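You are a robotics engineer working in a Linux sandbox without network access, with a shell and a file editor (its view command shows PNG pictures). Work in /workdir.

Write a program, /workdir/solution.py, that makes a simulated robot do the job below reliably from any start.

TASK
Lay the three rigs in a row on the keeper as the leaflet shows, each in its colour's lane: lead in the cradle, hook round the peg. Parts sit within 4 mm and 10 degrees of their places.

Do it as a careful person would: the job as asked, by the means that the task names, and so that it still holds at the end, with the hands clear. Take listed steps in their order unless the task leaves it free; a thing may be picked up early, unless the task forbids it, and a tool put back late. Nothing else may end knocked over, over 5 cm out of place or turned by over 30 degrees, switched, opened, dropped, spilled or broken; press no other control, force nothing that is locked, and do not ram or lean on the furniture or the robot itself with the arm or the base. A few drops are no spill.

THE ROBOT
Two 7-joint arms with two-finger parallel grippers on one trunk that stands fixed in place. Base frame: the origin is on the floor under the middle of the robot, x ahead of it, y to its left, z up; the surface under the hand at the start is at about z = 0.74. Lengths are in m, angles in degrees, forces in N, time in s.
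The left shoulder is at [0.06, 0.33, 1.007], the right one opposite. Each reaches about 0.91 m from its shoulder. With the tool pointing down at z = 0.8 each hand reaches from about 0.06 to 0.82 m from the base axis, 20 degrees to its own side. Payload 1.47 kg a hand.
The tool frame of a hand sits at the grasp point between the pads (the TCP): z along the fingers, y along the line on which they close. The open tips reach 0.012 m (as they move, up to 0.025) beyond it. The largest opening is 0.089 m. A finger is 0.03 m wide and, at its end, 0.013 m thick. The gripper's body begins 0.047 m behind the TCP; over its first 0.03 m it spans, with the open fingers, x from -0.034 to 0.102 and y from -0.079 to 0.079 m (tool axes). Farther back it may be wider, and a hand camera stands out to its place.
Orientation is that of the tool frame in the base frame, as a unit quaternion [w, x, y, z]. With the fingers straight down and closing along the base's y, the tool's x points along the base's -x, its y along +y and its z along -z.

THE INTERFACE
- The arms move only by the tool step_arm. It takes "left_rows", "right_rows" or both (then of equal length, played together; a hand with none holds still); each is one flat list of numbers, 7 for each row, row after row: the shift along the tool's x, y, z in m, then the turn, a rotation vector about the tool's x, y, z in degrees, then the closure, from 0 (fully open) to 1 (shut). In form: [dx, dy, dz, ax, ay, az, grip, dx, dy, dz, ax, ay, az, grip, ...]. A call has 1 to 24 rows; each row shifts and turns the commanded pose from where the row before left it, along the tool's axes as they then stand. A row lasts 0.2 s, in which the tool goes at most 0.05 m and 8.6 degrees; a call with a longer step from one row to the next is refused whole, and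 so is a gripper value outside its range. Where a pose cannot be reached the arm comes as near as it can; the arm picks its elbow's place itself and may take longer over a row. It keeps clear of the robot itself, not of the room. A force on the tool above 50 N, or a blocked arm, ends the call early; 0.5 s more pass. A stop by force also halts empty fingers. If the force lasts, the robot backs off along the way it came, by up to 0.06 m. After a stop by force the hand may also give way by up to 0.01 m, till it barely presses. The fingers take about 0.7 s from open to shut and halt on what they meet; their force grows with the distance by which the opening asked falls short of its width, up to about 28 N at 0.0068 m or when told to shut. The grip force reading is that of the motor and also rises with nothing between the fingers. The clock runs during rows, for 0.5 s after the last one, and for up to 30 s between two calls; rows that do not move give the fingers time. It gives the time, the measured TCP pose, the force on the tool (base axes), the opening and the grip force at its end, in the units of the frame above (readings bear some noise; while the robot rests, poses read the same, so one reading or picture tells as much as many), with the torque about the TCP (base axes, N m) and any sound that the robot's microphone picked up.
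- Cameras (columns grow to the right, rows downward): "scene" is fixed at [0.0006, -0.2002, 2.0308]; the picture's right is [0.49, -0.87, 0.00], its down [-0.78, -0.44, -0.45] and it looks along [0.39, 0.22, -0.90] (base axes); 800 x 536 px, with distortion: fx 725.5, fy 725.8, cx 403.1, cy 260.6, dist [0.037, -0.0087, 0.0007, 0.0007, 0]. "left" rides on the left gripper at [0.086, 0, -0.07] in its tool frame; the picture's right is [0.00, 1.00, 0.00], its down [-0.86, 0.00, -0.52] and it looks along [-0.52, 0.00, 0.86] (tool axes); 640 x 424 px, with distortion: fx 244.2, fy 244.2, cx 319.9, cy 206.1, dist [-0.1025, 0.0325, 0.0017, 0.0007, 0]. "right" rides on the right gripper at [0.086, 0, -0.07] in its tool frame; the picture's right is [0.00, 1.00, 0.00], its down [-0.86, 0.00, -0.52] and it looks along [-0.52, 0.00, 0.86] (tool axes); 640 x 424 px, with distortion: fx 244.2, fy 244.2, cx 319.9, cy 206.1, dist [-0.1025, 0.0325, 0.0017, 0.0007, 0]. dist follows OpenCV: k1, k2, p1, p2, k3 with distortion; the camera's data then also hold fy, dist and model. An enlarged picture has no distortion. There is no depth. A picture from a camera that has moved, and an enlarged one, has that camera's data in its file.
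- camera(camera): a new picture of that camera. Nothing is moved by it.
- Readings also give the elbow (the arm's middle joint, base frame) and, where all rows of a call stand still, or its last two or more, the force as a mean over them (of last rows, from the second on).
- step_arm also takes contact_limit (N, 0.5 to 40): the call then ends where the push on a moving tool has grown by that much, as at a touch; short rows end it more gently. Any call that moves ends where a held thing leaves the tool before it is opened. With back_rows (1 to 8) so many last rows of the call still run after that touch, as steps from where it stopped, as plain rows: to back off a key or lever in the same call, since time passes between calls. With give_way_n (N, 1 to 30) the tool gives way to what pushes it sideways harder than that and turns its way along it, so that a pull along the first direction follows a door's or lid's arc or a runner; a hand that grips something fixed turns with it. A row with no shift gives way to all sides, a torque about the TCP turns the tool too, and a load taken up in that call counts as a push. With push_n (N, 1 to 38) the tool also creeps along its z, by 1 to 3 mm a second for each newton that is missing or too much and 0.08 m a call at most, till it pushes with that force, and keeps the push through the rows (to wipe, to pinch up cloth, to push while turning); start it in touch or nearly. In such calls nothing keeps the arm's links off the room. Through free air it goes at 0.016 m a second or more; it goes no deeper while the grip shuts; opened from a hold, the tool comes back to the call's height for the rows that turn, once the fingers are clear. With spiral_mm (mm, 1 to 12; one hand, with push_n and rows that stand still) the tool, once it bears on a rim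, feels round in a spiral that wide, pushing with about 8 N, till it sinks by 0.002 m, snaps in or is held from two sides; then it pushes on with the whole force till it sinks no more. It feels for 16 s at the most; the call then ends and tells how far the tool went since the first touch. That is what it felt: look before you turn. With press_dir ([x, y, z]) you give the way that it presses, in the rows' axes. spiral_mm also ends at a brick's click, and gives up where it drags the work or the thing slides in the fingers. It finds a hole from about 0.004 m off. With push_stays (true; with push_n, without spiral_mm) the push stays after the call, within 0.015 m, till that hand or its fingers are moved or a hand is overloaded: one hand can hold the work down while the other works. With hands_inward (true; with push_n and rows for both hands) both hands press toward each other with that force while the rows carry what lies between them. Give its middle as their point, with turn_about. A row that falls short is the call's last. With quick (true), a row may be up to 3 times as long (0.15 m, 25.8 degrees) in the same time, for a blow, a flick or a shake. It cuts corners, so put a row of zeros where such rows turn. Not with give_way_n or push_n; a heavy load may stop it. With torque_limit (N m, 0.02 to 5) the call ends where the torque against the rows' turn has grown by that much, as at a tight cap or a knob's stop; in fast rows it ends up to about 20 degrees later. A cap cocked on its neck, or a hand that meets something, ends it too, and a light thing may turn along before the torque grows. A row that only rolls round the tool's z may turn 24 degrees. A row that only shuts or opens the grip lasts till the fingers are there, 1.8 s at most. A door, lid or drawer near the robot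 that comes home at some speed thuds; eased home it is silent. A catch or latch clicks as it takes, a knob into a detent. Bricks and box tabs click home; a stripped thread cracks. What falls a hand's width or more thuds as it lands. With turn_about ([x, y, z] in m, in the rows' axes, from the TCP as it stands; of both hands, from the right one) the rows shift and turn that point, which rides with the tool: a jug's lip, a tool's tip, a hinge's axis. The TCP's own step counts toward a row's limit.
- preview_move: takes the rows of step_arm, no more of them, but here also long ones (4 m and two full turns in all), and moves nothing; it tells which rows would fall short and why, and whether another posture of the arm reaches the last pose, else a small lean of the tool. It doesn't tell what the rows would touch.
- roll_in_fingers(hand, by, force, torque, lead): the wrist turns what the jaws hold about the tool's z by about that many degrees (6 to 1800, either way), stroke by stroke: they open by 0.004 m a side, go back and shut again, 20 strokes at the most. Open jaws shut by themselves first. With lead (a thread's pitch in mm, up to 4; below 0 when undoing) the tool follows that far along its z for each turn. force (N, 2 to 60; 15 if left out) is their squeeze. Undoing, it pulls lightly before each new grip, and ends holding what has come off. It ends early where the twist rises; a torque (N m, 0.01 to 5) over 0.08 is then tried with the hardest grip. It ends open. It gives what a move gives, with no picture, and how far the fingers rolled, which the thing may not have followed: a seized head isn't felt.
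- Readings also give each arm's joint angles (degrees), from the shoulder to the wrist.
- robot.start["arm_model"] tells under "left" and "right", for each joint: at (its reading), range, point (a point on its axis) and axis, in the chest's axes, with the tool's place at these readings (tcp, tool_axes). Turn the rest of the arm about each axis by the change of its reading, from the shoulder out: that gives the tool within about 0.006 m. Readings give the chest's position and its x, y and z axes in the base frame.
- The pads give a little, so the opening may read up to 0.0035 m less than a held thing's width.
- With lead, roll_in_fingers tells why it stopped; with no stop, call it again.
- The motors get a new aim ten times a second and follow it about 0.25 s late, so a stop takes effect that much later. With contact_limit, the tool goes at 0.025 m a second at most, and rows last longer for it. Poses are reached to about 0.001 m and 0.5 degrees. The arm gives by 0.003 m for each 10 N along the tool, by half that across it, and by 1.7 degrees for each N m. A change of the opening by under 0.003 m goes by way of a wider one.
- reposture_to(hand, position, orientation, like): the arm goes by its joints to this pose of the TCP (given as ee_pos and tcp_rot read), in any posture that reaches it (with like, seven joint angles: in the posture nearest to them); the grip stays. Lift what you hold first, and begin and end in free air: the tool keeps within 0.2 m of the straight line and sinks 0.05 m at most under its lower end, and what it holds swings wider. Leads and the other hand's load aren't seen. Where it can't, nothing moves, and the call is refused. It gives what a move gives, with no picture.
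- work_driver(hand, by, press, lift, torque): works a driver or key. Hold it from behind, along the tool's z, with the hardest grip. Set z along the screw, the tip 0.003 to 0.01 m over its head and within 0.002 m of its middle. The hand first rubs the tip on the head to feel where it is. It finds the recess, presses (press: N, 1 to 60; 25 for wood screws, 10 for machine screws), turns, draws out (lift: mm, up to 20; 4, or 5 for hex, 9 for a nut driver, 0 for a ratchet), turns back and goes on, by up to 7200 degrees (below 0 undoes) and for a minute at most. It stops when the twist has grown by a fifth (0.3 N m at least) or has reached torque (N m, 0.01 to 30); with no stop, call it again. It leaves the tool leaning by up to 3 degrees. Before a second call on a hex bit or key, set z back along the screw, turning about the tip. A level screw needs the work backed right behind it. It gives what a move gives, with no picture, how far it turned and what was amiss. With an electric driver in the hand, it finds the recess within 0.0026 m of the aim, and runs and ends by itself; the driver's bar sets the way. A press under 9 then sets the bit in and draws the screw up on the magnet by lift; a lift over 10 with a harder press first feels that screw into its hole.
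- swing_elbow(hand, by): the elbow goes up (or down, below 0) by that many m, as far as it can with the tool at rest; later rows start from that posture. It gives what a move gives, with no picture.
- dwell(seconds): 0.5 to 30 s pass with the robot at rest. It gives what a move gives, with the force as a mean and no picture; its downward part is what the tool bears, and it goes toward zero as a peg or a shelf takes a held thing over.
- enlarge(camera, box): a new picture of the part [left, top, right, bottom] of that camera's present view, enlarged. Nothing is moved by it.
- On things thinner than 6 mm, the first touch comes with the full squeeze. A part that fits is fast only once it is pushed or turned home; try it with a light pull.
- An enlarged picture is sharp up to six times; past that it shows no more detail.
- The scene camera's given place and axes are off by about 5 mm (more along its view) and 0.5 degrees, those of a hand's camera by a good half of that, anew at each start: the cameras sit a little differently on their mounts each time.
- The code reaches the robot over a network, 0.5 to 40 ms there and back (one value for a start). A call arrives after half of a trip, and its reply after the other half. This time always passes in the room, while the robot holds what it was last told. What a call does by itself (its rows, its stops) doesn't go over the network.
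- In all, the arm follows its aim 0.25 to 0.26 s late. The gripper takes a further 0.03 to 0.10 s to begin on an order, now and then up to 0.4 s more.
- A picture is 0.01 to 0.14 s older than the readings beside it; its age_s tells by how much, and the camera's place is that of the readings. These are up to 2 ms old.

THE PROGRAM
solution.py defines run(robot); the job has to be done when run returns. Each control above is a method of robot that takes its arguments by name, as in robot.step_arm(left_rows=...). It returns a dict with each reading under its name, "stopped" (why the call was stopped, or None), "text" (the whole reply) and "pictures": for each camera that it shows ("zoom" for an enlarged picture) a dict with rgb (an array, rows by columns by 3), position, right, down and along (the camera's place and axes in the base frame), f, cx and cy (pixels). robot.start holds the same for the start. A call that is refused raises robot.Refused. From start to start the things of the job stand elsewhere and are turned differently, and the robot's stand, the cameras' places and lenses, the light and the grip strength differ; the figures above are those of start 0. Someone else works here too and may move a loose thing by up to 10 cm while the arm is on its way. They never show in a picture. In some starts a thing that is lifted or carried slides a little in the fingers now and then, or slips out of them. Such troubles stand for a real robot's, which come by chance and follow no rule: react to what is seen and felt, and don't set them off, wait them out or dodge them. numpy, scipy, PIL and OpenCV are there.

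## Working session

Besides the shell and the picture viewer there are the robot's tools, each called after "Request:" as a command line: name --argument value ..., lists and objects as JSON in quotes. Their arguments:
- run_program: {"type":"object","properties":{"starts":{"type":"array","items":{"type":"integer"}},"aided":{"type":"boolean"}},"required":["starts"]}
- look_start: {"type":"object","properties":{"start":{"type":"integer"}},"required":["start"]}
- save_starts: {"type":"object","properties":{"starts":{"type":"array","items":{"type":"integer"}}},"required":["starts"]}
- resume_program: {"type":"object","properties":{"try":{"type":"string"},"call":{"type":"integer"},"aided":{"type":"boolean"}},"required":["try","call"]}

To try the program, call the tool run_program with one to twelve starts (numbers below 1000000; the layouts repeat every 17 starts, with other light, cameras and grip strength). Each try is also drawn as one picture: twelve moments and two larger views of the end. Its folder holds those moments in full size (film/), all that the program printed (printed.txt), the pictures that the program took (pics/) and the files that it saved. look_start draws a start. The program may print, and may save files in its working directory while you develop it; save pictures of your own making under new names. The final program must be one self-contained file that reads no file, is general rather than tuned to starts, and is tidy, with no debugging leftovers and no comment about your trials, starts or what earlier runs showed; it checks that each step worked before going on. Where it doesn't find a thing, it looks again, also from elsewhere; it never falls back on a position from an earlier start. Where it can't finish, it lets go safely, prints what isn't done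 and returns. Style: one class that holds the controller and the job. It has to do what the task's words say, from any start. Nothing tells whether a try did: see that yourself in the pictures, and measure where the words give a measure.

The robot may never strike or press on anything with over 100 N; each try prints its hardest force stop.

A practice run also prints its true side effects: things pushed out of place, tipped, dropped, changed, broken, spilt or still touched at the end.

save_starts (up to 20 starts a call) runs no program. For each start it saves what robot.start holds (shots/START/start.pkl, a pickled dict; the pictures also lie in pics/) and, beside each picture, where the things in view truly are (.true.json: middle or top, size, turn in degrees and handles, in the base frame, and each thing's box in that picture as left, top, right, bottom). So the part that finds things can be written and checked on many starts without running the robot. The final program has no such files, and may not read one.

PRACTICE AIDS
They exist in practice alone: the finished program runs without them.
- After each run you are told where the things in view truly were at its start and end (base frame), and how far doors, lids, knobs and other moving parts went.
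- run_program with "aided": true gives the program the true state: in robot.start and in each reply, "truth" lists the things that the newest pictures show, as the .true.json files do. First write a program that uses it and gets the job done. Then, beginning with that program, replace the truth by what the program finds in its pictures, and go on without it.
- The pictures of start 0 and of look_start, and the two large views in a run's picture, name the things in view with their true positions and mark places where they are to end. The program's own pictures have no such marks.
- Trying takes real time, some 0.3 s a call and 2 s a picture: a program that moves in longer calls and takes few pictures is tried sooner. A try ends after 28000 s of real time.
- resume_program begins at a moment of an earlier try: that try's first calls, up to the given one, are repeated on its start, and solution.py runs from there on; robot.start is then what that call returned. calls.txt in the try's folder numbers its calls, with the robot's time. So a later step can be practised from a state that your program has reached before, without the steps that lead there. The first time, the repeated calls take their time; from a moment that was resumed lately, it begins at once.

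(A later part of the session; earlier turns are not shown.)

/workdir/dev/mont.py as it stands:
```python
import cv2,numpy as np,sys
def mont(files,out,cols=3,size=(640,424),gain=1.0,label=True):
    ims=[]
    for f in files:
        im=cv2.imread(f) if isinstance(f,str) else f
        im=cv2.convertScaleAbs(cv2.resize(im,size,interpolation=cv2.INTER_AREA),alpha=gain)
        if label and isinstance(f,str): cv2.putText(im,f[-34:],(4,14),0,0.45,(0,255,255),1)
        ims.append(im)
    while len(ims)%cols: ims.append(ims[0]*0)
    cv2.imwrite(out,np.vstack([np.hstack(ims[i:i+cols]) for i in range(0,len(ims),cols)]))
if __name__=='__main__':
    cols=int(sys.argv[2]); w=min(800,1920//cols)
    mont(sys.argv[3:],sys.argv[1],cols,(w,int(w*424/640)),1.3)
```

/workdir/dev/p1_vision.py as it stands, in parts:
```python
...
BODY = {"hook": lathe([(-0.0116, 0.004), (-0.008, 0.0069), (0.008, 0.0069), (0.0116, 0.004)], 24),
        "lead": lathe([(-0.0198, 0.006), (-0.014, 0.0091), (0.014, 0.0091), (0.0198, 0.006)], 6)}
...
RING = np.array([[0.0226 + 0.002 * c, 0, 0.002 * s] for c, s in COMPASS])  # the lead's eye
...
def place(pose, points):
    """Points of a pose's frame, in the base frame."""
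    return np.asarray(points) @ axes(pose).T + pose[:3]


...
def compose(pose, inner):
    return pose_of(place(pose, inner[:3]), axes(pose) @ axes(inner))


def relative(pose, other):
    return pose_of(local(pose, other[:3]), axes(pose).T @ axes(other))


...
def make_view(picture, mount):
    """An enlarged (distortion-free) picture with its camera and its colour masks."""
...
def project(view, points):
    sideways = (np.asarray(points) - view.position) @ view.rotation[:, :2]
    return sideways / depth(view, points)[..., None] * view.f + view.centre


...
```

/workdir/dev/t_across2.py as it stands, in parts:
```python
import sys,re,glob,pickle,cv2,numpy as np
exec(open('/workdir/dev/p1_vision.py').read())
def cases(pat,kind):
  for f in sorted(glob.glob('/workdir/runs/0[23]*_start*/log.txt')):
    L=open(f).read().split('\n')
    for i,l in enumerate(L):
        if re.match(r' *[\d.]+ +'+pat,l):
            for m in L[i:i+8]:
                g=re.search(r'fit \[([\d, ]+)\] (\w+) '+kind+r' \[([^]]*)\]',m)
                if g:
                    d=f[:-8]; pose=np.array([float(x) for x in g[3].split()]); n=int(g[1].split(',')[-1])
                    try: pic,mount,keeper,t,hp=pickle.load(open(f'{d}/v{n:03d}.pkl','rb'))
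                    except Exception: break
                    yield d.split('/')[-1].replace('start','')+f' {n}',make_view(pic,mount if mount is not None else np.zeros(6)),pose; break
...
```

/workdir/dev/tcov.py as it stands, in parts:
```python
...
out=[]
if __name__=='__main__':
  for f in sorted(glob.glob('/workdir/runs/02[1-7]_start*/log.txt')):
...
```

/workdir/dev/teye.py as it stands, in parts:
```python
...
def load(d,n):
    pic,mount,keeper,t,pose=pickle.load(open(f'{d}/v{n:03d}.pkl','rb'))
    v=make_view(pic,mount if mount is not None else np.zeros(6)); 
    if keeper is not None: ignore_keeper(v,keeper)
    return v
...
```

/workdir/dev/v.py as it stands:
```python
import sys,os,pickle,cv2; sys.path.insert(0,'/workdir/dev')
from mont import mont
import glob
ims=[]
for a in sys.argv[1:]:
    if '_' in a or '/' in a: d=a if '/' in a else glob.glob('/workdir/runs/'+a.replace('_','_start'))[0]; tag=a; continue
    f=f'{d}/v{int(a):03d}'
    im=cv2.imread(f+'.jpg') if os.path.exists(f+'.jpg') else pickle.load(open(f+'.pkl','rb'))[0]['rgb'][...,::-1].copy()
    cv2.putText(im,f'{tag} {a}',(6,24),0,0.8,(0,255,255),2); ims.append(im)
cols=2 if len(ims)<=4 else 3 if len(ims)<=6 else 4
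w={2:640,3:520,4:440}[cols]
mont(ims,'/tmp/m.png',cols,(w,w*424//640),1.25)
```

Request:
run_program --starts '[326,343,360,377,394,341,358,351,350,353,354,346]' --aided true

```text
start 326: the program ran to its end; ended at 1352 s after 923 calls; force stops 0; side effects: none; picture: runs/040_start326/film.png
truly, at the start (base frame, m): red beaded hook middle [0.622, 0.248, 0.753], turned -145.0 degrees; red lead weight middle [0.668, 0.096, 0.748], turned -60.0 degrees; yellow beaded hook middle [0.328, 0.077, 0.745], turned -132.0 degrees; yellow lead weight middle [0.467, 0.038, 0.757], turned 24.0 degrees; blue beaded hook middle [0.392, 0.073, 0.754], turned -169.0 degrees; blue lead weight middle [0.407, 0.037, 0.758], turned 93.0 degrees; rig keeper middle [0.46, -0.28, 0.753], turned -90.0 degrees; blue rig braid middle [0.421, 0.071, 0.751]; yellow rig braid middle [0.375, 0.064, 0.748]; rig parts board middle [0.506, 0.083, 0.747], turned -95.0 degrees; red rig braid middle [0.628, 0.176, 0.75]; rig leaflet middle [0.834, -0.081, 0.873], turned -96.0 degrees
truly, at the end (base frame, m): red beaded hook middle [0.408, -0.164, 0.759], turned -90.0 degrees; red lead weight middle [0.398, -0.397, 0.76], turned -90.0 degrees; yellow beaded hook middle [0.462, -0.164, 0.759], turned -91.0 degrees; yellow lead weight middle [0.453, -0.397, 0.76], turned -88.0 degrees; blue beaded hook middle [0.518, -0.165, 0.759], turned -90.0 degrees; blue lead weight middle [0.508, -0.397, 0.76], turned -90.0 degrees
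t 1352.1 pics 140 {'red': ['hook', 'lead'], 'yellow': ['hook', 'lead'], 'blue': ['hook', 'lead']}

start 343: the program ran to its end; ended at 1292 s after 903 calls; force stops 0; side effects: none; picture: runs/040_start343/film.png
truly, at the start (base frame, m): red beaded hook middle [0.622, 0.248, 0.753], turned -145.0 degrees; red lead weight middle [0.668, 0.096, 0.748], turned -60.0 degrees; yellow beaded hook middle [0.328, 0.077, 0.745], turned -132.0 degrees; yellow lead weight middle [0.467, 0.038, 0.757], turned 24.0 degrees; blue beaded hook middle [0.392, 0.073, 0.754], turned -169.0 degrees; blue lead weight middle [0.407, 0.037, 0.758], turned 93.0 degrees; rig keeper middle [0.46, -0.28, 0.753], turned -90.0 degrees; red rig braid middle [0.628, 0.176, 0.75]; rig parts board middle [0.506, 0.083, 0.747], turned -95.0 degrees; blue rig braid middle [0.421, 0.071, 0.751]; yellow rig braid middle [0.375, 0.064, 0.748]
truly, at the end (base frame, m): red beaded hook middle [0.408, -0.165, 0.759], turned -90.0 degrees; red lead weight middle [0.398, -0.398, 0.76], turned -90.0 degrees; yellow beaded hook middle [0.462, -0.164, 0.759], turned -91.0 degrees; yellow lead weight middle [0.453, -0.398, 0.76], turned -90.0 degrees; blue beaded hook middle [0.518, -0.164, 0.759], turned -90.0 degrees; blue lead weight middle [0.508, -0.397, 0.76], turned -92.0 degrees
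t 1292.5 pics 140 {'red': ['hook', 'lead'], 'yellow': ['hook', 'lead'], 'blue': ['hook', 'lead']}

start 360: the program ran to its end; ended at 1208 s after 831 calls; force stops 0; side effects: none; picture: runs/040_start360/film.png
truly, at the start (base frame, m): red beaded hook middle [0.622, 0.248, 0.753], turned -145.0 degrees; red lead weight middle [0.668, 0.096, 0.748], turned -60.0 degrees; yellow beaded hook middle [0.328, 0.077, 0.745], turned -132.0 degrees; yellow lead weight middle [0.467, 0.038, 0.757], turned 24.0 degrees; blue beaded hook middle [0.392, 0.073, 0.754], turned -169.0 degrees; blue lead weight middle [0.407, 0.037, 0.758], turned 93.0 degrees; rig keeper middle [0.46, -0.28, 0.753], turned -90.0 degrees; blue rig braid middle [0.421, 0.071, 0.751]; yellow rig braid middle [0.375, 0.064, 0.748]; rig parts board middle [0.506, 0.083, 0.747], turned -95.0 degrees; red rig braid middle [0.628, 0.176, 0.75]; rig leaflet middle [0.834, -0.081, 0.873], turned -96.0 degrees
truly, at the end (base frame, m): red beaded hook middle [0.407, -0.164, 0.759], turned -90.0 degrees; red lead weight middle [0.398, -0.398, 0.76], turned -89.0 degrees; yellow beaded hook middle [0.463, -0.164, 0.759], turned -90.0 degrees; yellow lead weight middle [0.453, -0.397, 0.76], turned -92.0 degrees; blue beaded hook middle [0.518, -0.164, 0.759], turned -91.0 degrees; blue lead weight middle [0.509, -0.397, 0.76], turned -90.0 degrees
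t 1207.5 pics 129 {'red': ['hook', 'lead'], 'yellow': ['hook', 'lead'], 'blue': ['hook', 'lead']}

start 377: the program ran to its end; ended at 1303 s after 903 calls; force stops 0; side effects: none; picture: runs/040_start377/film.png
truly, at the start (base frame, m): red beaded hook middle [0.622, 0.249, 0.753], turned -145.0 degrees; red lead weight middle [0.668, 0.096, 0.748], turned -60.0 degrees; yellow beaded hook middle [0.328, 0.077, 0.745], turned -132.0 degrees; yellow lead weight middle [0.467, 0.038, 0.757], turned 24.0 degrees; blue beaded hook middle [0.392, 0.073, 0.754], turned -169.0 degrees; blue lead weight middle [0.407, 0.037, 0.758], turned 93.0 degrees; rig keeper middle [0.46, -0.28, 0.753], turned -90.0 degrees; yellow rig braid middle [0.374, 0.064, 0.748]; blue rig braid middle [0.421, 0.071, 0.751]; rig parts board middle [0.506, 0.083, 0.747], turned -95.0 degrees; red rig braid middle [0.627, 0.176, 0.75]
truly, at the end (base frame, m): red beaded hook middle [0.408, -0.164, 0.759], turned -90.0 degrees; red lead weight middle [0.398, -0.398, 0.76], turned -91.0 degrees; yellow beaded hook middle [0.462, -0.164, 0.759], turned -90.0 degrees; yellow lead weight middle [0.454, -0.397, 0.76], turned -90.0 degrees; blue beaded hook middle [0.518, -0.164, 0.761], turned -89.0 degrees; blue lead weight middle [0.508, -0.397, 0.76], turned -91.0 degrees
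t 1303.4 pics 135 {'red': ['hook', 'lead'], 'yellow': ['hook', 'lead'], 'blue': ['hook', 'lead']}

start 394: the program ran to its end; ended at 1491 s after 1076 calls; force stops 0; side effects: none; picture: runs/040_start394/film.png
truly, at the start (base frame, m): red beaded hook middle [0.622, 0.249, 0.753], turned -145.0 degrees; red lead weight middle [0.668, 0.096, 0.748], turned -60.0 degrees; yellow beaded hook middle [0.328, 0.077, 0.745], turned -132.0 degrees; yellow lead weight middle [0.467, 0.038, 0.757], turned 24.0 degrees; blue beaded hook middle [0.392, 0.073, 0.754], turned -169.0 degrees; blue lead weight middle [0.407, 0.037, 0.758], turned 93.0 degrees; rig keeper middle [0.46, -0.28, 0.753], turned -90.0 degrees; red rig braid middle [0.627, 0.176, 0.75]; rig parts board middle [0.506, 0.083, 0.747], turned -95.0 degrees; blue rig braid middle [0.421, 0.071, 0.751]; yellow rig braid middle [0.374, 0.064, 0.748]
truly, at the end (base frame, m): red beaded hook middle [0.408, -0.164, 0.759], turned -92.0 degrees; red lead weight middle [0.398, -0.397, 0.76], turned -89.0 degrees; yellow beaded hook middle [0.463, -0.164, 0.759], turned -89.0 degrees; yellow lead weight middle [0.454, -0.397, 0.76], turned -90.0 degrees; blue beaded hook middle [0.517, -0.163, 0.759], turned -89.0 degrees; blue lead weight middle [0.509, -0.397, 0.76], turned -90.0 degrees
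t 1490.9 pics 172 {'red': ['hook', 'lead'], 'yellow': ['hook', 'lead'], 'blue': ['hook', 'lead']}

start 341: the program ran to its end; ended at 1242 s after 900 calls; force stops 0; side effects: none; picture: runs/040_start341/film.png
truly, at the start (base frame, m): red beaded hook middle [0.483, 0.246, 0.745], turned 2.0 degrees; red lead weight middle [0.713, 0.177, 0.748], turned -44.0 degrees; yellow beaded hook middle [0.352, 0.096, 0.755], turned -16.0 degrees; yellow lead weight middle [0.558, 0.215, 0.749], turned 16.0 degrees; blue beaded hook middle [0.5, -0.087, 0.754], turned 24.0 degrees; blue lead weight middle [0.362, -0.012, 0.748], turned -128.0 degrees; yellow rig braid middle [0.46, 0.15, 0.749]; rig parts board middle [0.52, 0.025, 0.747], turned -90.0 degrees; blue rig braid middle [0.461, -0.032, 0.75]; red rig braid middle [0.608, 0.216, 0.742]; rig keeper middle [0.51, -0.33, 0.753], turned -90.0 degrees; rig leaflet middle [0.795, -0.262, 0.873], turned -85.0 degrees
truly, at the end (base frame, m): red beaded hook middle [0.457, -0.215, 0.759], turned -90.0 degrees; red lead weight middle [0.448, -0.447, 0.76], turned -90.0 degrees; yellow beaded hook middle [0.513, -0.214, 0.759], turned -89.0 degrees; yellow lead weight middle [0.504, -0.447, 0.76], turned -90.0 degrees; blue beaded hook middle [0.567, -0.214, 0.759], turned -90.0 degrees; blue lead weight middle [0.558, -0.447, 0.76], turned -91.0 degrees
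A part has slipped from the fingers.
t 1241.6 pics 145 {'red': ['hook', 'lead'], 'yellow': ['hook', 'lead'], 'blue': ['hook', 'lead']}

start 358: the program ran to its end; ended at 2407 s after 1686 calls; force stops 0; side effects: none; picture: runs/040_start358/film.png
truly, at the start (base frame, m): red beaded hook middle [0.484, 0.246, 0.745], turned -10.0 degrees; red lead weight middle [0.713, 0.177, 0.748], turned -44.0 degrees; yellow beaded hook middle [0.352, 0.096, 0.755], turned -16.0 degrees; yellow lead weight middle [0.558, 0.215, 0.749], turned 16.0 degrees; blue beaded hook middle [0.5, -0.087, 0.754], turned 24.0 degrees; blue lead weight middle [0.362, -0.012, 0.748], turned -128.0 degrees; yellow rig braid middle [0.46, 0.15, 0.749]; blue rig braid middle [0.461, -0.032, 0.75]; rig keeper middle [0.51, -0.33, 0.753], turned -90.0 degrees; rig parts board middle [0.52, 0.025, 0.747], turned -90.0 degrees; red rig braid middle [0.608, 0.215, 0.742]; rig leaflet middle [0.796, -0.262, 0.873], turned -85.0 degrees
truly, at the end (base frame, m): red beaded hook middle [0.457, -0.214, 0.759], turned -91.0 degrees; red lead weight middle [0.448, -0.447, 0.76], turned -90.0 degrees; yellow beaded hook middle [0.675, -0.209, 0.745], turned -96.0 degrees; yellow lead weight middle [0.658, -0.415, 0.748], turned -141.0 degrees; blue beaded hook middle [0.5, -0.087, 0.754], turned 24.0 degrees; blue lead weight middle [0.362, -0.012, 0.748], turned -128.0 degrees
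A part has slipped from the fingers.
Interrupted: TimeoutError()
Interrupted: TimeoutError()
Not done: the yellow lead is not in its place.
Not done: the yellow hook is not in its place.
Not done: the blue lead is not in its place.
Not done: the blue hook is not in its place.
t 2406.6 pics 237 {'red': ['hook', 'lead'], 'yellow': [], 'blue': []}

start 351: the program ran to its end; ended at 1121 s after 793 calls; force stops 0; side effects: none; picture: runs/040_start351/film.png
truly, at the start (base frame, m): red beaded hook middle [0.567, 0.1, 0.753], turned -155.0 degrees; red lead weight middle [0.479, -0.115, 0.757], turned -43.0 degrees; yellow beaded hook middle [0.25, 0.07, 0.75], turned 86.0 degrees; yellow lead weight middle [0.287, -0.073, 0.757], turned 174.0 degrees; blue beaded hook middle [0.289, 0.038, 0.754], turned 140.0 degrees; blue lead weight middle [0.352, 0.016, 0.757], turned 92.0 degrees; blue rig braid middle [0.327, 0.046, 0.75]; rig parts board middle [0.401, 0.018, 0.747], turned -88.0 degrees; yellow rig braid middle [0.298, 0.017, 0.75]; red rig braid middle [0.497, -0.004, 0.751]; rig keeper middle [0.36, -0.33, 0.753], turned -90.0 degrees; rig leaflet middle [0.716, -0.256, 0.873], turned -93.0 degrees
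truly, at the end (base frame, m): red beaded hook middle [0.308, -0.214, 0.759], turned -89.0 degrees; red lead weight middle [0.299, -0.448, 0.76], turned -90.0 degrees; yellow beaded hook middle [0.363, -0.215, 0.759], turned -90.0 degrees; yellow lead weight middle [0.354, -0.447, 0.76], turned -90.0 degrees; blue beaded hook middle [0.417, -0.214, 0.759], turned -90.0 degrees; blue lead weight middle [0.408, -0.446, 0.76], turned -90.0 degrees
A part has slipped from the fingers.
A part has slipped from the fingers.
t 1120.6 pics 130 {'red': ['hook', 'lead'], 'yellow': ['hook', 'lead'], 'blue': ['hook', 'lead']}

start 350: the program ran to its end; ended at 1245 s after 871 calls; force stops 0; side effects: none; picture: runs/040_start350/film.png
truly, at the start (base frame, m): red beaded hook middle [0.416, 0.01, 0.745], turned -45.0 degrees; red lead weight middle [0.616, -0.017, 0.757], turned -86.0 degrees; yellow beaded hook middle [0.35, 0.188, 0.745], turned 107.0 degrees; yellow lead weight middle [0.39, 0.063, 0.748], turned 22.0 degrees; blue beaded hook middle [0.656, 0.255, 0.75], turned 121.0 degrees; blue lead weight middle [0.486, 0.271, 0.748], turned -139.0 degrees; rig keeper middle [0.51, -0.28, 0.753], turned -90.0 degrees; red rig braid middle [0.522, -0.027, 0.75]; yellow rig braid middle [0.335, 0.136, 0.734]; rig parts board middle [0.561, 0.082, 0.747], turned -82.0 degrees; blue rig braid middle [0.562, 0.299, 0.742]
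truly, at the end (base frame, m): red beaded hook middle [0.457, -0.164, 0.759], turned -91.0 degrees; red lead weight middle [0.448, -0.397, 0.76], turned -90.0 degrees; yellow beaded hook middle [0.512, -0.164, 0.759], turned -88.0 degrees; yellow lead weight middle [0.503, -0.397, 0.76], turned -88.0 degrees; blue beaded hook middle [0.567, -0.165, 0.759], turned -90.0 degrees; blue lead weight middle [0.558, -0.397, 0.76], turned -91.0 degrees
A part has slipped from the fingers.
t 1244.6 pics 137 {'red': ['hook', 'lead'], 'yellow': ['hook', 'lead'], 'blue': ['hook', 'lead']}

start 353: the program ran to its end; ended at 837 s after 594 calls; force stops 0; side effects: none; picture: runs/040_start353/film.png
truly, at the start (base frame, m): red beaded hook middle [0.61, 0.207, 0.756], turned -67.0 degrees; red lead weight middle [0.6, 0.086, 0.758], turned -127.0 degrees; yellow beaded hook middle [0.496, 0.135, 0.756], turned 17.0 degrees; yellow lead weight middle [0.415, -0.034, 0.757], turned 159.0 degrees; blue beaded hook middle [0.461, 0.17, 0.754], turned -57.0 degrees; blue lead weight middle [0.499, 0.068, 0.757], turned 8.0 degrees; rig keeper middle [0.51, -0.28, 0.753], turned -90.0 degrees; yellow rig braid middle [0.48, 0.048, 0.751]; blue rig braid middle [0.506, 0.09, 0.751]; rig parts board middle [0.509, 0.092, 0.747], turned -88.0 degrees; red rig braid middle [0.609, 0.104, 0.75]
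truly, at the end (base frame, m): red beaded hook middle [0.457, -0.164, 0.759], turned -91.0 degrees; red lead weight middle [0.448, -0.398, 0.76], turned -91.0 degrees; yellow beaded hook middle [0.512, -0.164, 0.759], turned -90.0 degrees; yellow lead weight middle [0.503, -0.397, 0.76], turned -91.0 degrees; blue beaded hook middle [0.568, -0.165, 0.759], turned -90.0 degrees; blue lead weight middle [0.558, -0.398, 0.76], turned -91.0 degrees
t 837.0 pics 99 {'red': ['hook', 'lead'], 'yellow': ['hook', 'lead'], 'blue': ['hook', 'lead']}

start 354: the program ran to its end; ended at 747 s after 543 calls; force stops 0; side effects: none; picture: runs/040_start354/film.png
truly, at the start (base frame, m): red beaded hook middle [0.77, -0.038, 0.745], turned -97.0 degrees; red lead weight middle [0.706, -0.073, 0.757], turned 99.0 degrees; yellow beaded hook middle [0.546, 0.086, 0.754], turned 20.0 degrees; yellow lead weight middle [0.462, -0.081, 0.757], turned -85.0 degrees; blue beaded hook middle [0.502, 0.235, 0.745], turned -58.0 degrees; blue lead weight middle [0.399, 0.141, 0.748], turned -107.0 degrees; blue rig braid middle [0.459, 0.175, 0.744]; rig keeper middle [0.56, -0.33, 0.753], turned -90.0 degrees; yellow rig braid middle [0.511, 0.026, 0.753]; rig parts board middle [0.576, 0.021, 0.747], turned -89.0 degrees; red rig braid middle [0.707, -0.055, 0.748]
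truly, at the end (base frame, m): red beaded hook middle [0.507, -0.213, 0.759], turned -88.0 degrees; red lead weight middle [0.499, -0.447, 0.76], turned -91.0 degrees; yellow beaded hook middle [0.562, -0.213, 0.759], turned -89.0 degrees; yellow lead weight middle [0.553, -0.447, 0.76], turned -91.0 degrees; blue beaded hook middle [0.618, -0.214, 0.759], turned -90.0 degrees; blue lead weight middle [0.609, -0.446, 0.76], turned -90.0 degrees
t 746.8 pics 97 {'red': ['hook', 'lead'], 'yellow': ['hook', 'lead'], 'blue': ['hook', 'lead']}

start 346: the program ran to its end; ended at 1008 s after 706 calls; force stops 0; side effects: none; picture: runs/040_start346/film.png
truly, at the start (base frame, m): red beaded hook middle [0.602, 0.01, 0.745], turned 144.0 degrees; red lead weight middle [0.559, 0.135, 0.748], turned 29.0 degrees; yellow beaded hook middle [0.269, 0.207, 0.756], turned -86.0 degrees; yellow lead weight middle [0.285, 0.093, 0.758], turned 11.0 degrees; blue beaded hook middle [0.385, 0.104, 0.754], turned 151.0 degrees; blue lead weight middle [0.306, 0.041, 0.757], turned -64.0 degrees; red rig braid middle [0.564, 0.074, 0.742]; rig parts board middle [0.357, 0.096, 0.747], turned -93.0 degrees; blue rig braid middle [0.36, 0.078, 0.75]; rig keeper middle [0.36, -0.28, 0.753], turned -90.0 degrees; yellow rig braid middle [0.273, 0.109, 0.75]; rig leaflet middle [0.747, -0.112, 0.873], turned -95.0 degrees
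truly, at the end (base frame, m): red beaded hook middle [0.307, -0.164, 0.759], turned -88.0 degrees; red lead weight middle [0.298, -0.397, 0.76], turned -92.0 degrees; yellow beaded hook middle [0.362, -0.164, 0.759], turned -88.0 degrees; yellow lead weight middle [0.353, -0.397, 0.76], turned -91.0 degrees; blue beaded hook middle [0.417, -0.164, 0.759], turned -88.0 degrees; blue lead weight middle [0.408, -0.397, 0.76], turned -90.0 degrees
t 1007.8 pics 113 {'red': ['hook', 'lead'], 'yellow': ['hook', 'lead'], 'blue': ['hook', 'lead']}
```

```bash
cd /workdir; for s in 358 377 394 341; do python3 dev/sm.py 040 $s; echo; done
```

```text
358: cal-right |26 survey:r |40 fetch:rh |99 lead:r ring60/t0 shift |139 fetch:rh |194 lead:r ring60/t60 shift |236 fetch:rh |295 lead:r ring60/t180 shift |335 fetch:rh |395 lead:r ring60/t120 shift |434 fetch:rh |488 lead:r ring60/t60 shift |532 fetch:rh |589 lead:r ring60/t0 shift |630 fetch:rh |684 lead:r ring60/t120 shift |726 fetch:rh |782 lead:r ring60/t180 shift |822 fetch:rh |877 lead:r ring60/t60 shift |917 fetch:rh |972 lead:r ring60/t0 shift |1013 fetch:rh |1068 lead:r ring60/t120 shift |1108 fetch:rh |1163 lead:r ok[90 t180] |1222 hook:r ok[88 t12] |1264 nudge:rh ok[89 t0] ok[90 t180] |1287 survey:y |1302 fetch:yh drag MISS(v135) |1327 fetch:yh SIDE(v137) shift |1354 fetch:yh |1408 lead:y ring60/t60 shift |1448 fetch:yh |1500 lead:y ring-60/t120 shift |1538 fetch:yh drag MISS(v157) |1565 fetch:yh |1617 lead:y ring60/t60 shift |1656 fetch:yh drag MISS(v168) |1683 fetch:yh SIDE(v170) shift SLIP |1705 survey:y |1715 fetch:yh SIDE(v174) shift |1745 fetch:yh |1794 lead:y ring60/t120 shift |1835 fetch:yh |1890 lead:y ring60/t180 shift |1928 fetch:yh |1982 lead:y ring60/t120 shift |2021 fetch:yh |2076 lead:y ring60/t60 shift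 |2115 fetch:yh |2169 lead:y ring60/t1 shift |2207 fetch:yh |2262 lead:y ring60/t60 shift |2302 fetch:yh |2355 lead:y ring60/t120 shift |2395 fetch:yh END 2395

377: cal-right |25 survey:r |39 fetch:rh cal-left drag MISS(v13) |80 fetch:rh drag SHORT8 MISS(v15) |107 fetch:rh aside LEFT |164 fetch:rh |232 lead:r ring60/t60 shift |275 fetch:rh |329 lead:r ring0/t0 ok[89 t0] |385 hook:r drag MISS(v40) |418 hook:r roll_over |435 hook:r |471 hook:r |500 hook:r ok[90 t0] ok[89 t0] |548 survey:y ON:56hook draw_back shift |594 fetch:bh aside |648 survey:y |655 fetch:yh FOUL(v64) |716 lead:y FOUL(v67) |721 survey:y |730 fetch:yl |792 lead:y ring0/t177 ok[90 t180] |851 hook:y SIDE(v83) |895 hook:y ok[90 t0] ok[90 t180] |941 survey:b |957 fetch:bh |1017 lead:b ring60/t120 shift |1062 fetch:bh |1119 lead:b ring0/t180 ok[89 t180] |1169 hook:b ok[91 t12] |1215 nudge:bh ok[91 t11] ok[89 t180] ok[89 t0] ok[90 t0] ok[90 t180] ok[90 t0] ok[89 t180] ok[91 t11] END 1298

394: cal-right |25 survey:r |39 fetch:rh cal-left drag MISS(v13) |80 fetch:rh drag MISS(v15) |108 fetch:rh MISS(v17) |132 fetch:rh aside LEFT |192 fetch:rh |260 lead:r ring0/t0 ok[91 t0] |314 hook:r roll_over |335 hook:r roll_over |356 hook:r ok[88 t0] ok[91 t0] |412 survey:y ON:45hook draw_back shift |458 fetch:bh aside |511 survey:y |519 fetch:yh |578 lead:y ring-60/t120 shift |619 fetch:yh |674 lead:y ring0/t180 ok[90 t180] |724 hook:y ok[91 t0] ok[90 t180] |784 survey:b |801 fetch:bh |858 lead:b ring-60/t120 shift |897 fetch:bh |952 lead:b ring0/t180 BAD(v109)[90 t139] |1036 nudge:bl BAD(v118)[90 t136] |1094 nudge:bl BAD(v127)[90 t132] |1154 nudge:bl ok[90 t129] ring-60/t129 |1200 fetch:bl MISS(v136) |1218 nudge:bl ok[90 t120] ring-60/t120 |1238 fetch:bh |1300 lead:b ring0/t179 ok[90 t180] |1348 hook:b ok[90 t0] |1395 nudge:bh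 ok[91 t0] ok[90 t180] ok[91 t0] ok[88 t0] ok[90 t180] ok[91 t0] ok[90 t180] ok[91 t0] END 1485

341: cal-right |25 survey:r |39 fetch:rh |99 lead:r ring0/t0 ok[90 t8] |166 nudge:rl ok[90 t0] ring0/t0 |182 hook:r ok[90 t0] ok[90 t0] |232 survey:y |247 fetch:yh drag MISS(v39) |278 fetch:yh drag MISS(v41) |306 fetch:yh drag MISS(v43) |328 fetch:yh drag MISS(v45) |349 fetch:yl cal-left drag MISS(v49) |394 fetch:yl aside LEFT |456 fetch:yh |527 lead:y ring-60/t60 shift |565 fetch:yh |623 lead:y shift SLIP |653 survey:y |662 lead:y ring-60/t60 shift |711 fetch:yh |766 lead:y ring0/t0 ok[90 t8] |828 nudge:yl ok[90 t0] ring0/t0 |844 hook:y ok[91 t0] ok[90 t0] |899 survey:b |915 fetch:bh |973 lead:b ring-60/t60 shift |1011 fetch:bh |1064 lead:b ring0/t0 ok[89 t0] |1109 hook:b ok[89 t0] |1156 nudge:bh ok[90 t0] ok[89 t0] ok[90 t0] ok[90 t0] ok[90 t0] ok[91 t0] ok[89 t0] ok[90 t0] END 1236
```

```bash
cd /workdir; grep RING runs/040_start358/log.txt | sed -E 's/ +/ /g' | cut -c1-90; python3 dev/v.py 040_358 $(grep RING runs/040_start358/log.txt | awk '{print $3}' | sed -n '1,4p;12,13p;16p;19p'); ls dev
```

```text
 124.3 RING 18 60 TRUE [ 0.663 -0.411 0.787] 127 t0
 221.1 RING 27 60 TRUE [ 0.669 -0.41 0.788] 112 t60
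 319.6 RING 36 60 TRUE [ 0.658 -0.416 0.788] 131 t180
 419.4 RING 45 60 TRUE [ 0.671 -0.408 0.788] 114 t120
 517.0 RING 54 60 TRUE [ 0.662 -0.412 0.788] 127 t60
 615.8 RING 63 60 TRUE [ 0.677 -0.408 0.789] 114 t0
 709.9 RING 72 60 TRUE [ 0.653 -0.421 0.788] 127 t120
 807.0 RING 81 60 TRUE [ 0.676 -0.408 0.789] 109 t180
 902.1 RING 90 60 TRUE [ 0.665 -0.407 0.788] 132 t60
 998.3 RING 99 60 TRUE [ 0.678 -0.405 0.788] 112 t0
1092.8 RING 108 60 TRUE [ 0.654 -0.416 0.788] 128 t120
1435.0 RING 146 60 TRUE [ 0.677 -0.415 0.788] 71 t60
1524.6 RING 155 -60 TRUE [ 0.656 -0.415 0.788] 109 t120
1644.1 RING 166 60 TRUE [ 0.67 -0.414 0.788] 70 t60
1819.9 RING 183 60 TRUE [ 0.676 -0.404 0.787] 113 t120
1914.1 RING 192 60 TRUE [ 0.663 -0.408 0.787] 129 t180
2007.4 RING 201 60 TRUE [ 0.658 -0.415 0.788] 112 t120
2100.8 RING 210 60 TRUE [ 0.654 -0.418 0.788] 125 t60
2193.7 RING 219 60 TRUE [ 0.66 -0.413 0.787] 112 t1
2287.5 RING 228 60 TRUE [ 0.662 -0.412 0.788] 125 t60
2380.5 RING 237 60 TRUE [ 0.653 -0.419 0.788] 109 t120
all.sh
base.py
cal_old.py
cam.py
e1.py
e2.py
e3.py
ed.py
ends.py
ends2.py
final_a.py
lg.sh
mk.sh
mont.py
ov.py
p10_hook.py
p11_roll.py
p1_c10.py
p1_c11a.py
p1_c12a.py
p1_c5.py
p1_c6.py
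p1_c7.py
p1_c8.py
p1_c9.py
p1_v3.py
p1_vision.py
p2_c10.py
p2_c11a.py
p2_c12a.py
p2_c12b.py
p2_c5.py
p2_c6.py
p2_c7.py
p2_c8.py
p2_c9.py
p2_hookfirst.py
p2_job.py
p2_leadfirst.py
p2_old.py
p3_debug.py
p4_red.py
p5_exp.py
p6_drop.py
p7_weave.py
p8_heap.py
p9_ring.py
raw.py
show.py
side.py
sm.py
sol_035.py
t1.py
t2.py
t3.py
t4.py
t5.py
t6.py
t7.py
t8.py
t9.py
t_across.py
t_across2.py
t_roll.py
ta.py
tb.py
tc.py
tcov.py
td.py
te.py
teye.py
teye2.py
tk.py
tle.py
top.py
tt.py
v.py
z.py
```

View /tmp/m.png

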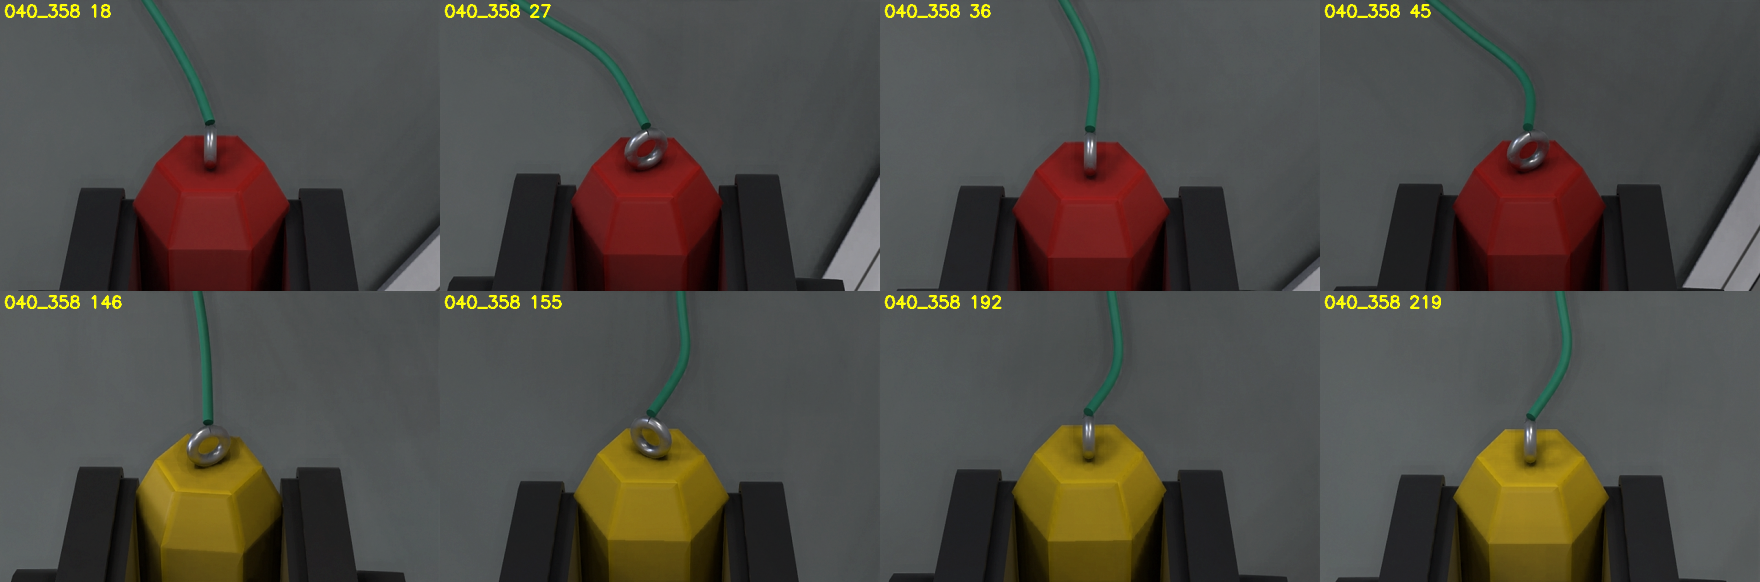

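```bash
cd /workdir; grep -B6 "RING 18 " runs/040_start358/log.txt | sed -E 's/ +/ /g'; grep keeper runs/040_start358/log.txt | head -3; cat > dev/t_ring.py <<'EOF'
import sys,re,glob,pickle,cv2,numpy as np,os
exec(open('/workdir/dev/p1_vision.py').read())
def ring_cases(pat='0[34]*'):
  for f in sorted(glob.glob(f'/workdir/runs/{pat}_start*/log.txt')):
    L=open(f).read().split('\n'); d=f[:-8]
    for i,l in enumerate(L):
        g=re.match(r' *[\d.]+ +RING (\d+) (-?\d+) TRUE.* t(\d+)',l)
        if not g: continue
        n=int(g[1])
        if not os.path.exists(f'{d}/v{n:03d}.pkl'): continue
        pic,mount,keeper,t,hp=pickle.load(open(f'{d}/v{n:03d}.pkl','rb'))
        fit=[re.search(r'fit \[[\d, ]+\] (\w+) lead \[([^]]*)\]',m) for m in L[max(0,i-8):i]]; fit=[x for x in fit if x]
        if not fit: continue
        fp=np.array([float(x) for x in fit[-1][2].split()])
        h=re.search(r'-> \[([^]]*)\]',L[i-1]); inhand=bool(h)
        pose=compose(hp,np.array([float(x) for x in h[1].split()])) if h else fp
        yield SimpleNamespace(name=d.split('/')[-1].replace('start','')+f' {n}',view=make_view(pic,mount),pose=pose,fit=fp,colour=fit[-1][1],said=int(g[2]),tilt=int(g[3]),inhand=inhand,hp=hp)
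if __name__=='__main__':
    ims=[]
    for c in ring_cases('040'):
        if c.name.startswith('040_358') and int(c.name.split()[1]) in (18,27,192,155):
            im=c.view.rgb[...,::-1].copy()
            for p,col in((c.pose,(255,0,255)),(c.fit,(255,255,0))):
                cv2.polylines(im,[cv2.convexHull(project(c.view,place(p,BODY['lead'])).round().astype(np.int32))],True,col,1)
                cv2.polylines(im,[project(c.view,place(p,RING)).round().astype(np.int32)],True,col,1)
            print(c.name,relative(c.pose,c.fit).round(4)); ims.append(cv2.resize(im,(640,424)))
    cv2.imwrite('/tmp/m.png',np.vstack([np.hstack(ims[:2]),np.hstack(ims[2:])]))
EOF
python3 dev/t_ring.py
```

```text
 113.4 -> [0.6649 -0.4133 0.7472 127.0 2.1 -0.2]
 113.4 pick right red lead [0.6649 -0.4133 0.7472 127.0 2.1 -0.2] 0.004
 120.5 -> [0.0008 0.0000 0.0038 0.0 1.1 -0.2] None
 122.2 in_hand right red lead [0.0008 0.0000 0.0038 0.0 1.1 -0.2]
 123.2 fit [17] red lead [0.6652 -0.4125 0.7867 126.0 -1.7 -1.8] m0.38 w1.00 TRUE [ 0.663 -0.411 0.787] 127 t0
 123.2 -> [0.0012 0.0000 0.0042 0.0 -2.7 -1.8]
 124.3 RING 18 60 TRUE [ 0.663 -0.411 0.787] 127 t0
  26.4   keeper 6 [0.5044 -0.3298 0.7519 -0.6 0.0 0.0] [ 3.3 -1.3 -2.8] [-0.17 -0.58  0.42] 0.13 [0.51, -0.33, 0.753]
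  76.3   follow_keeper .
  76.3    keeper 12 [0.5070 -0.3276 0.7519 -0.6 0.0 0.0] [ 3.3 -1.3 -2.8] [-0.17 -0.58  0.42] 0.22 [0.51, -0.33, 0.753]
040_358 18 [ 0.00e+00 -1.00e-03 -1.00e-04 -9.21e-01  4.20e-03 -2.76e-02]
040_358 27 [ 0.0000e+00 -1.3000e-03 -0.0000e+00 -1.3202e+00 -1.9900e-02 -1.0640e-01]
040_358 155 [ 0.     -0.0015 -0.     -1.0201 -0.0051 -0.06  ]
040_358 192 [-0.000e+00 -1.200e-03 -1.000e-04 -8.163e-01  1.740e-02 -5.520e-02]
```

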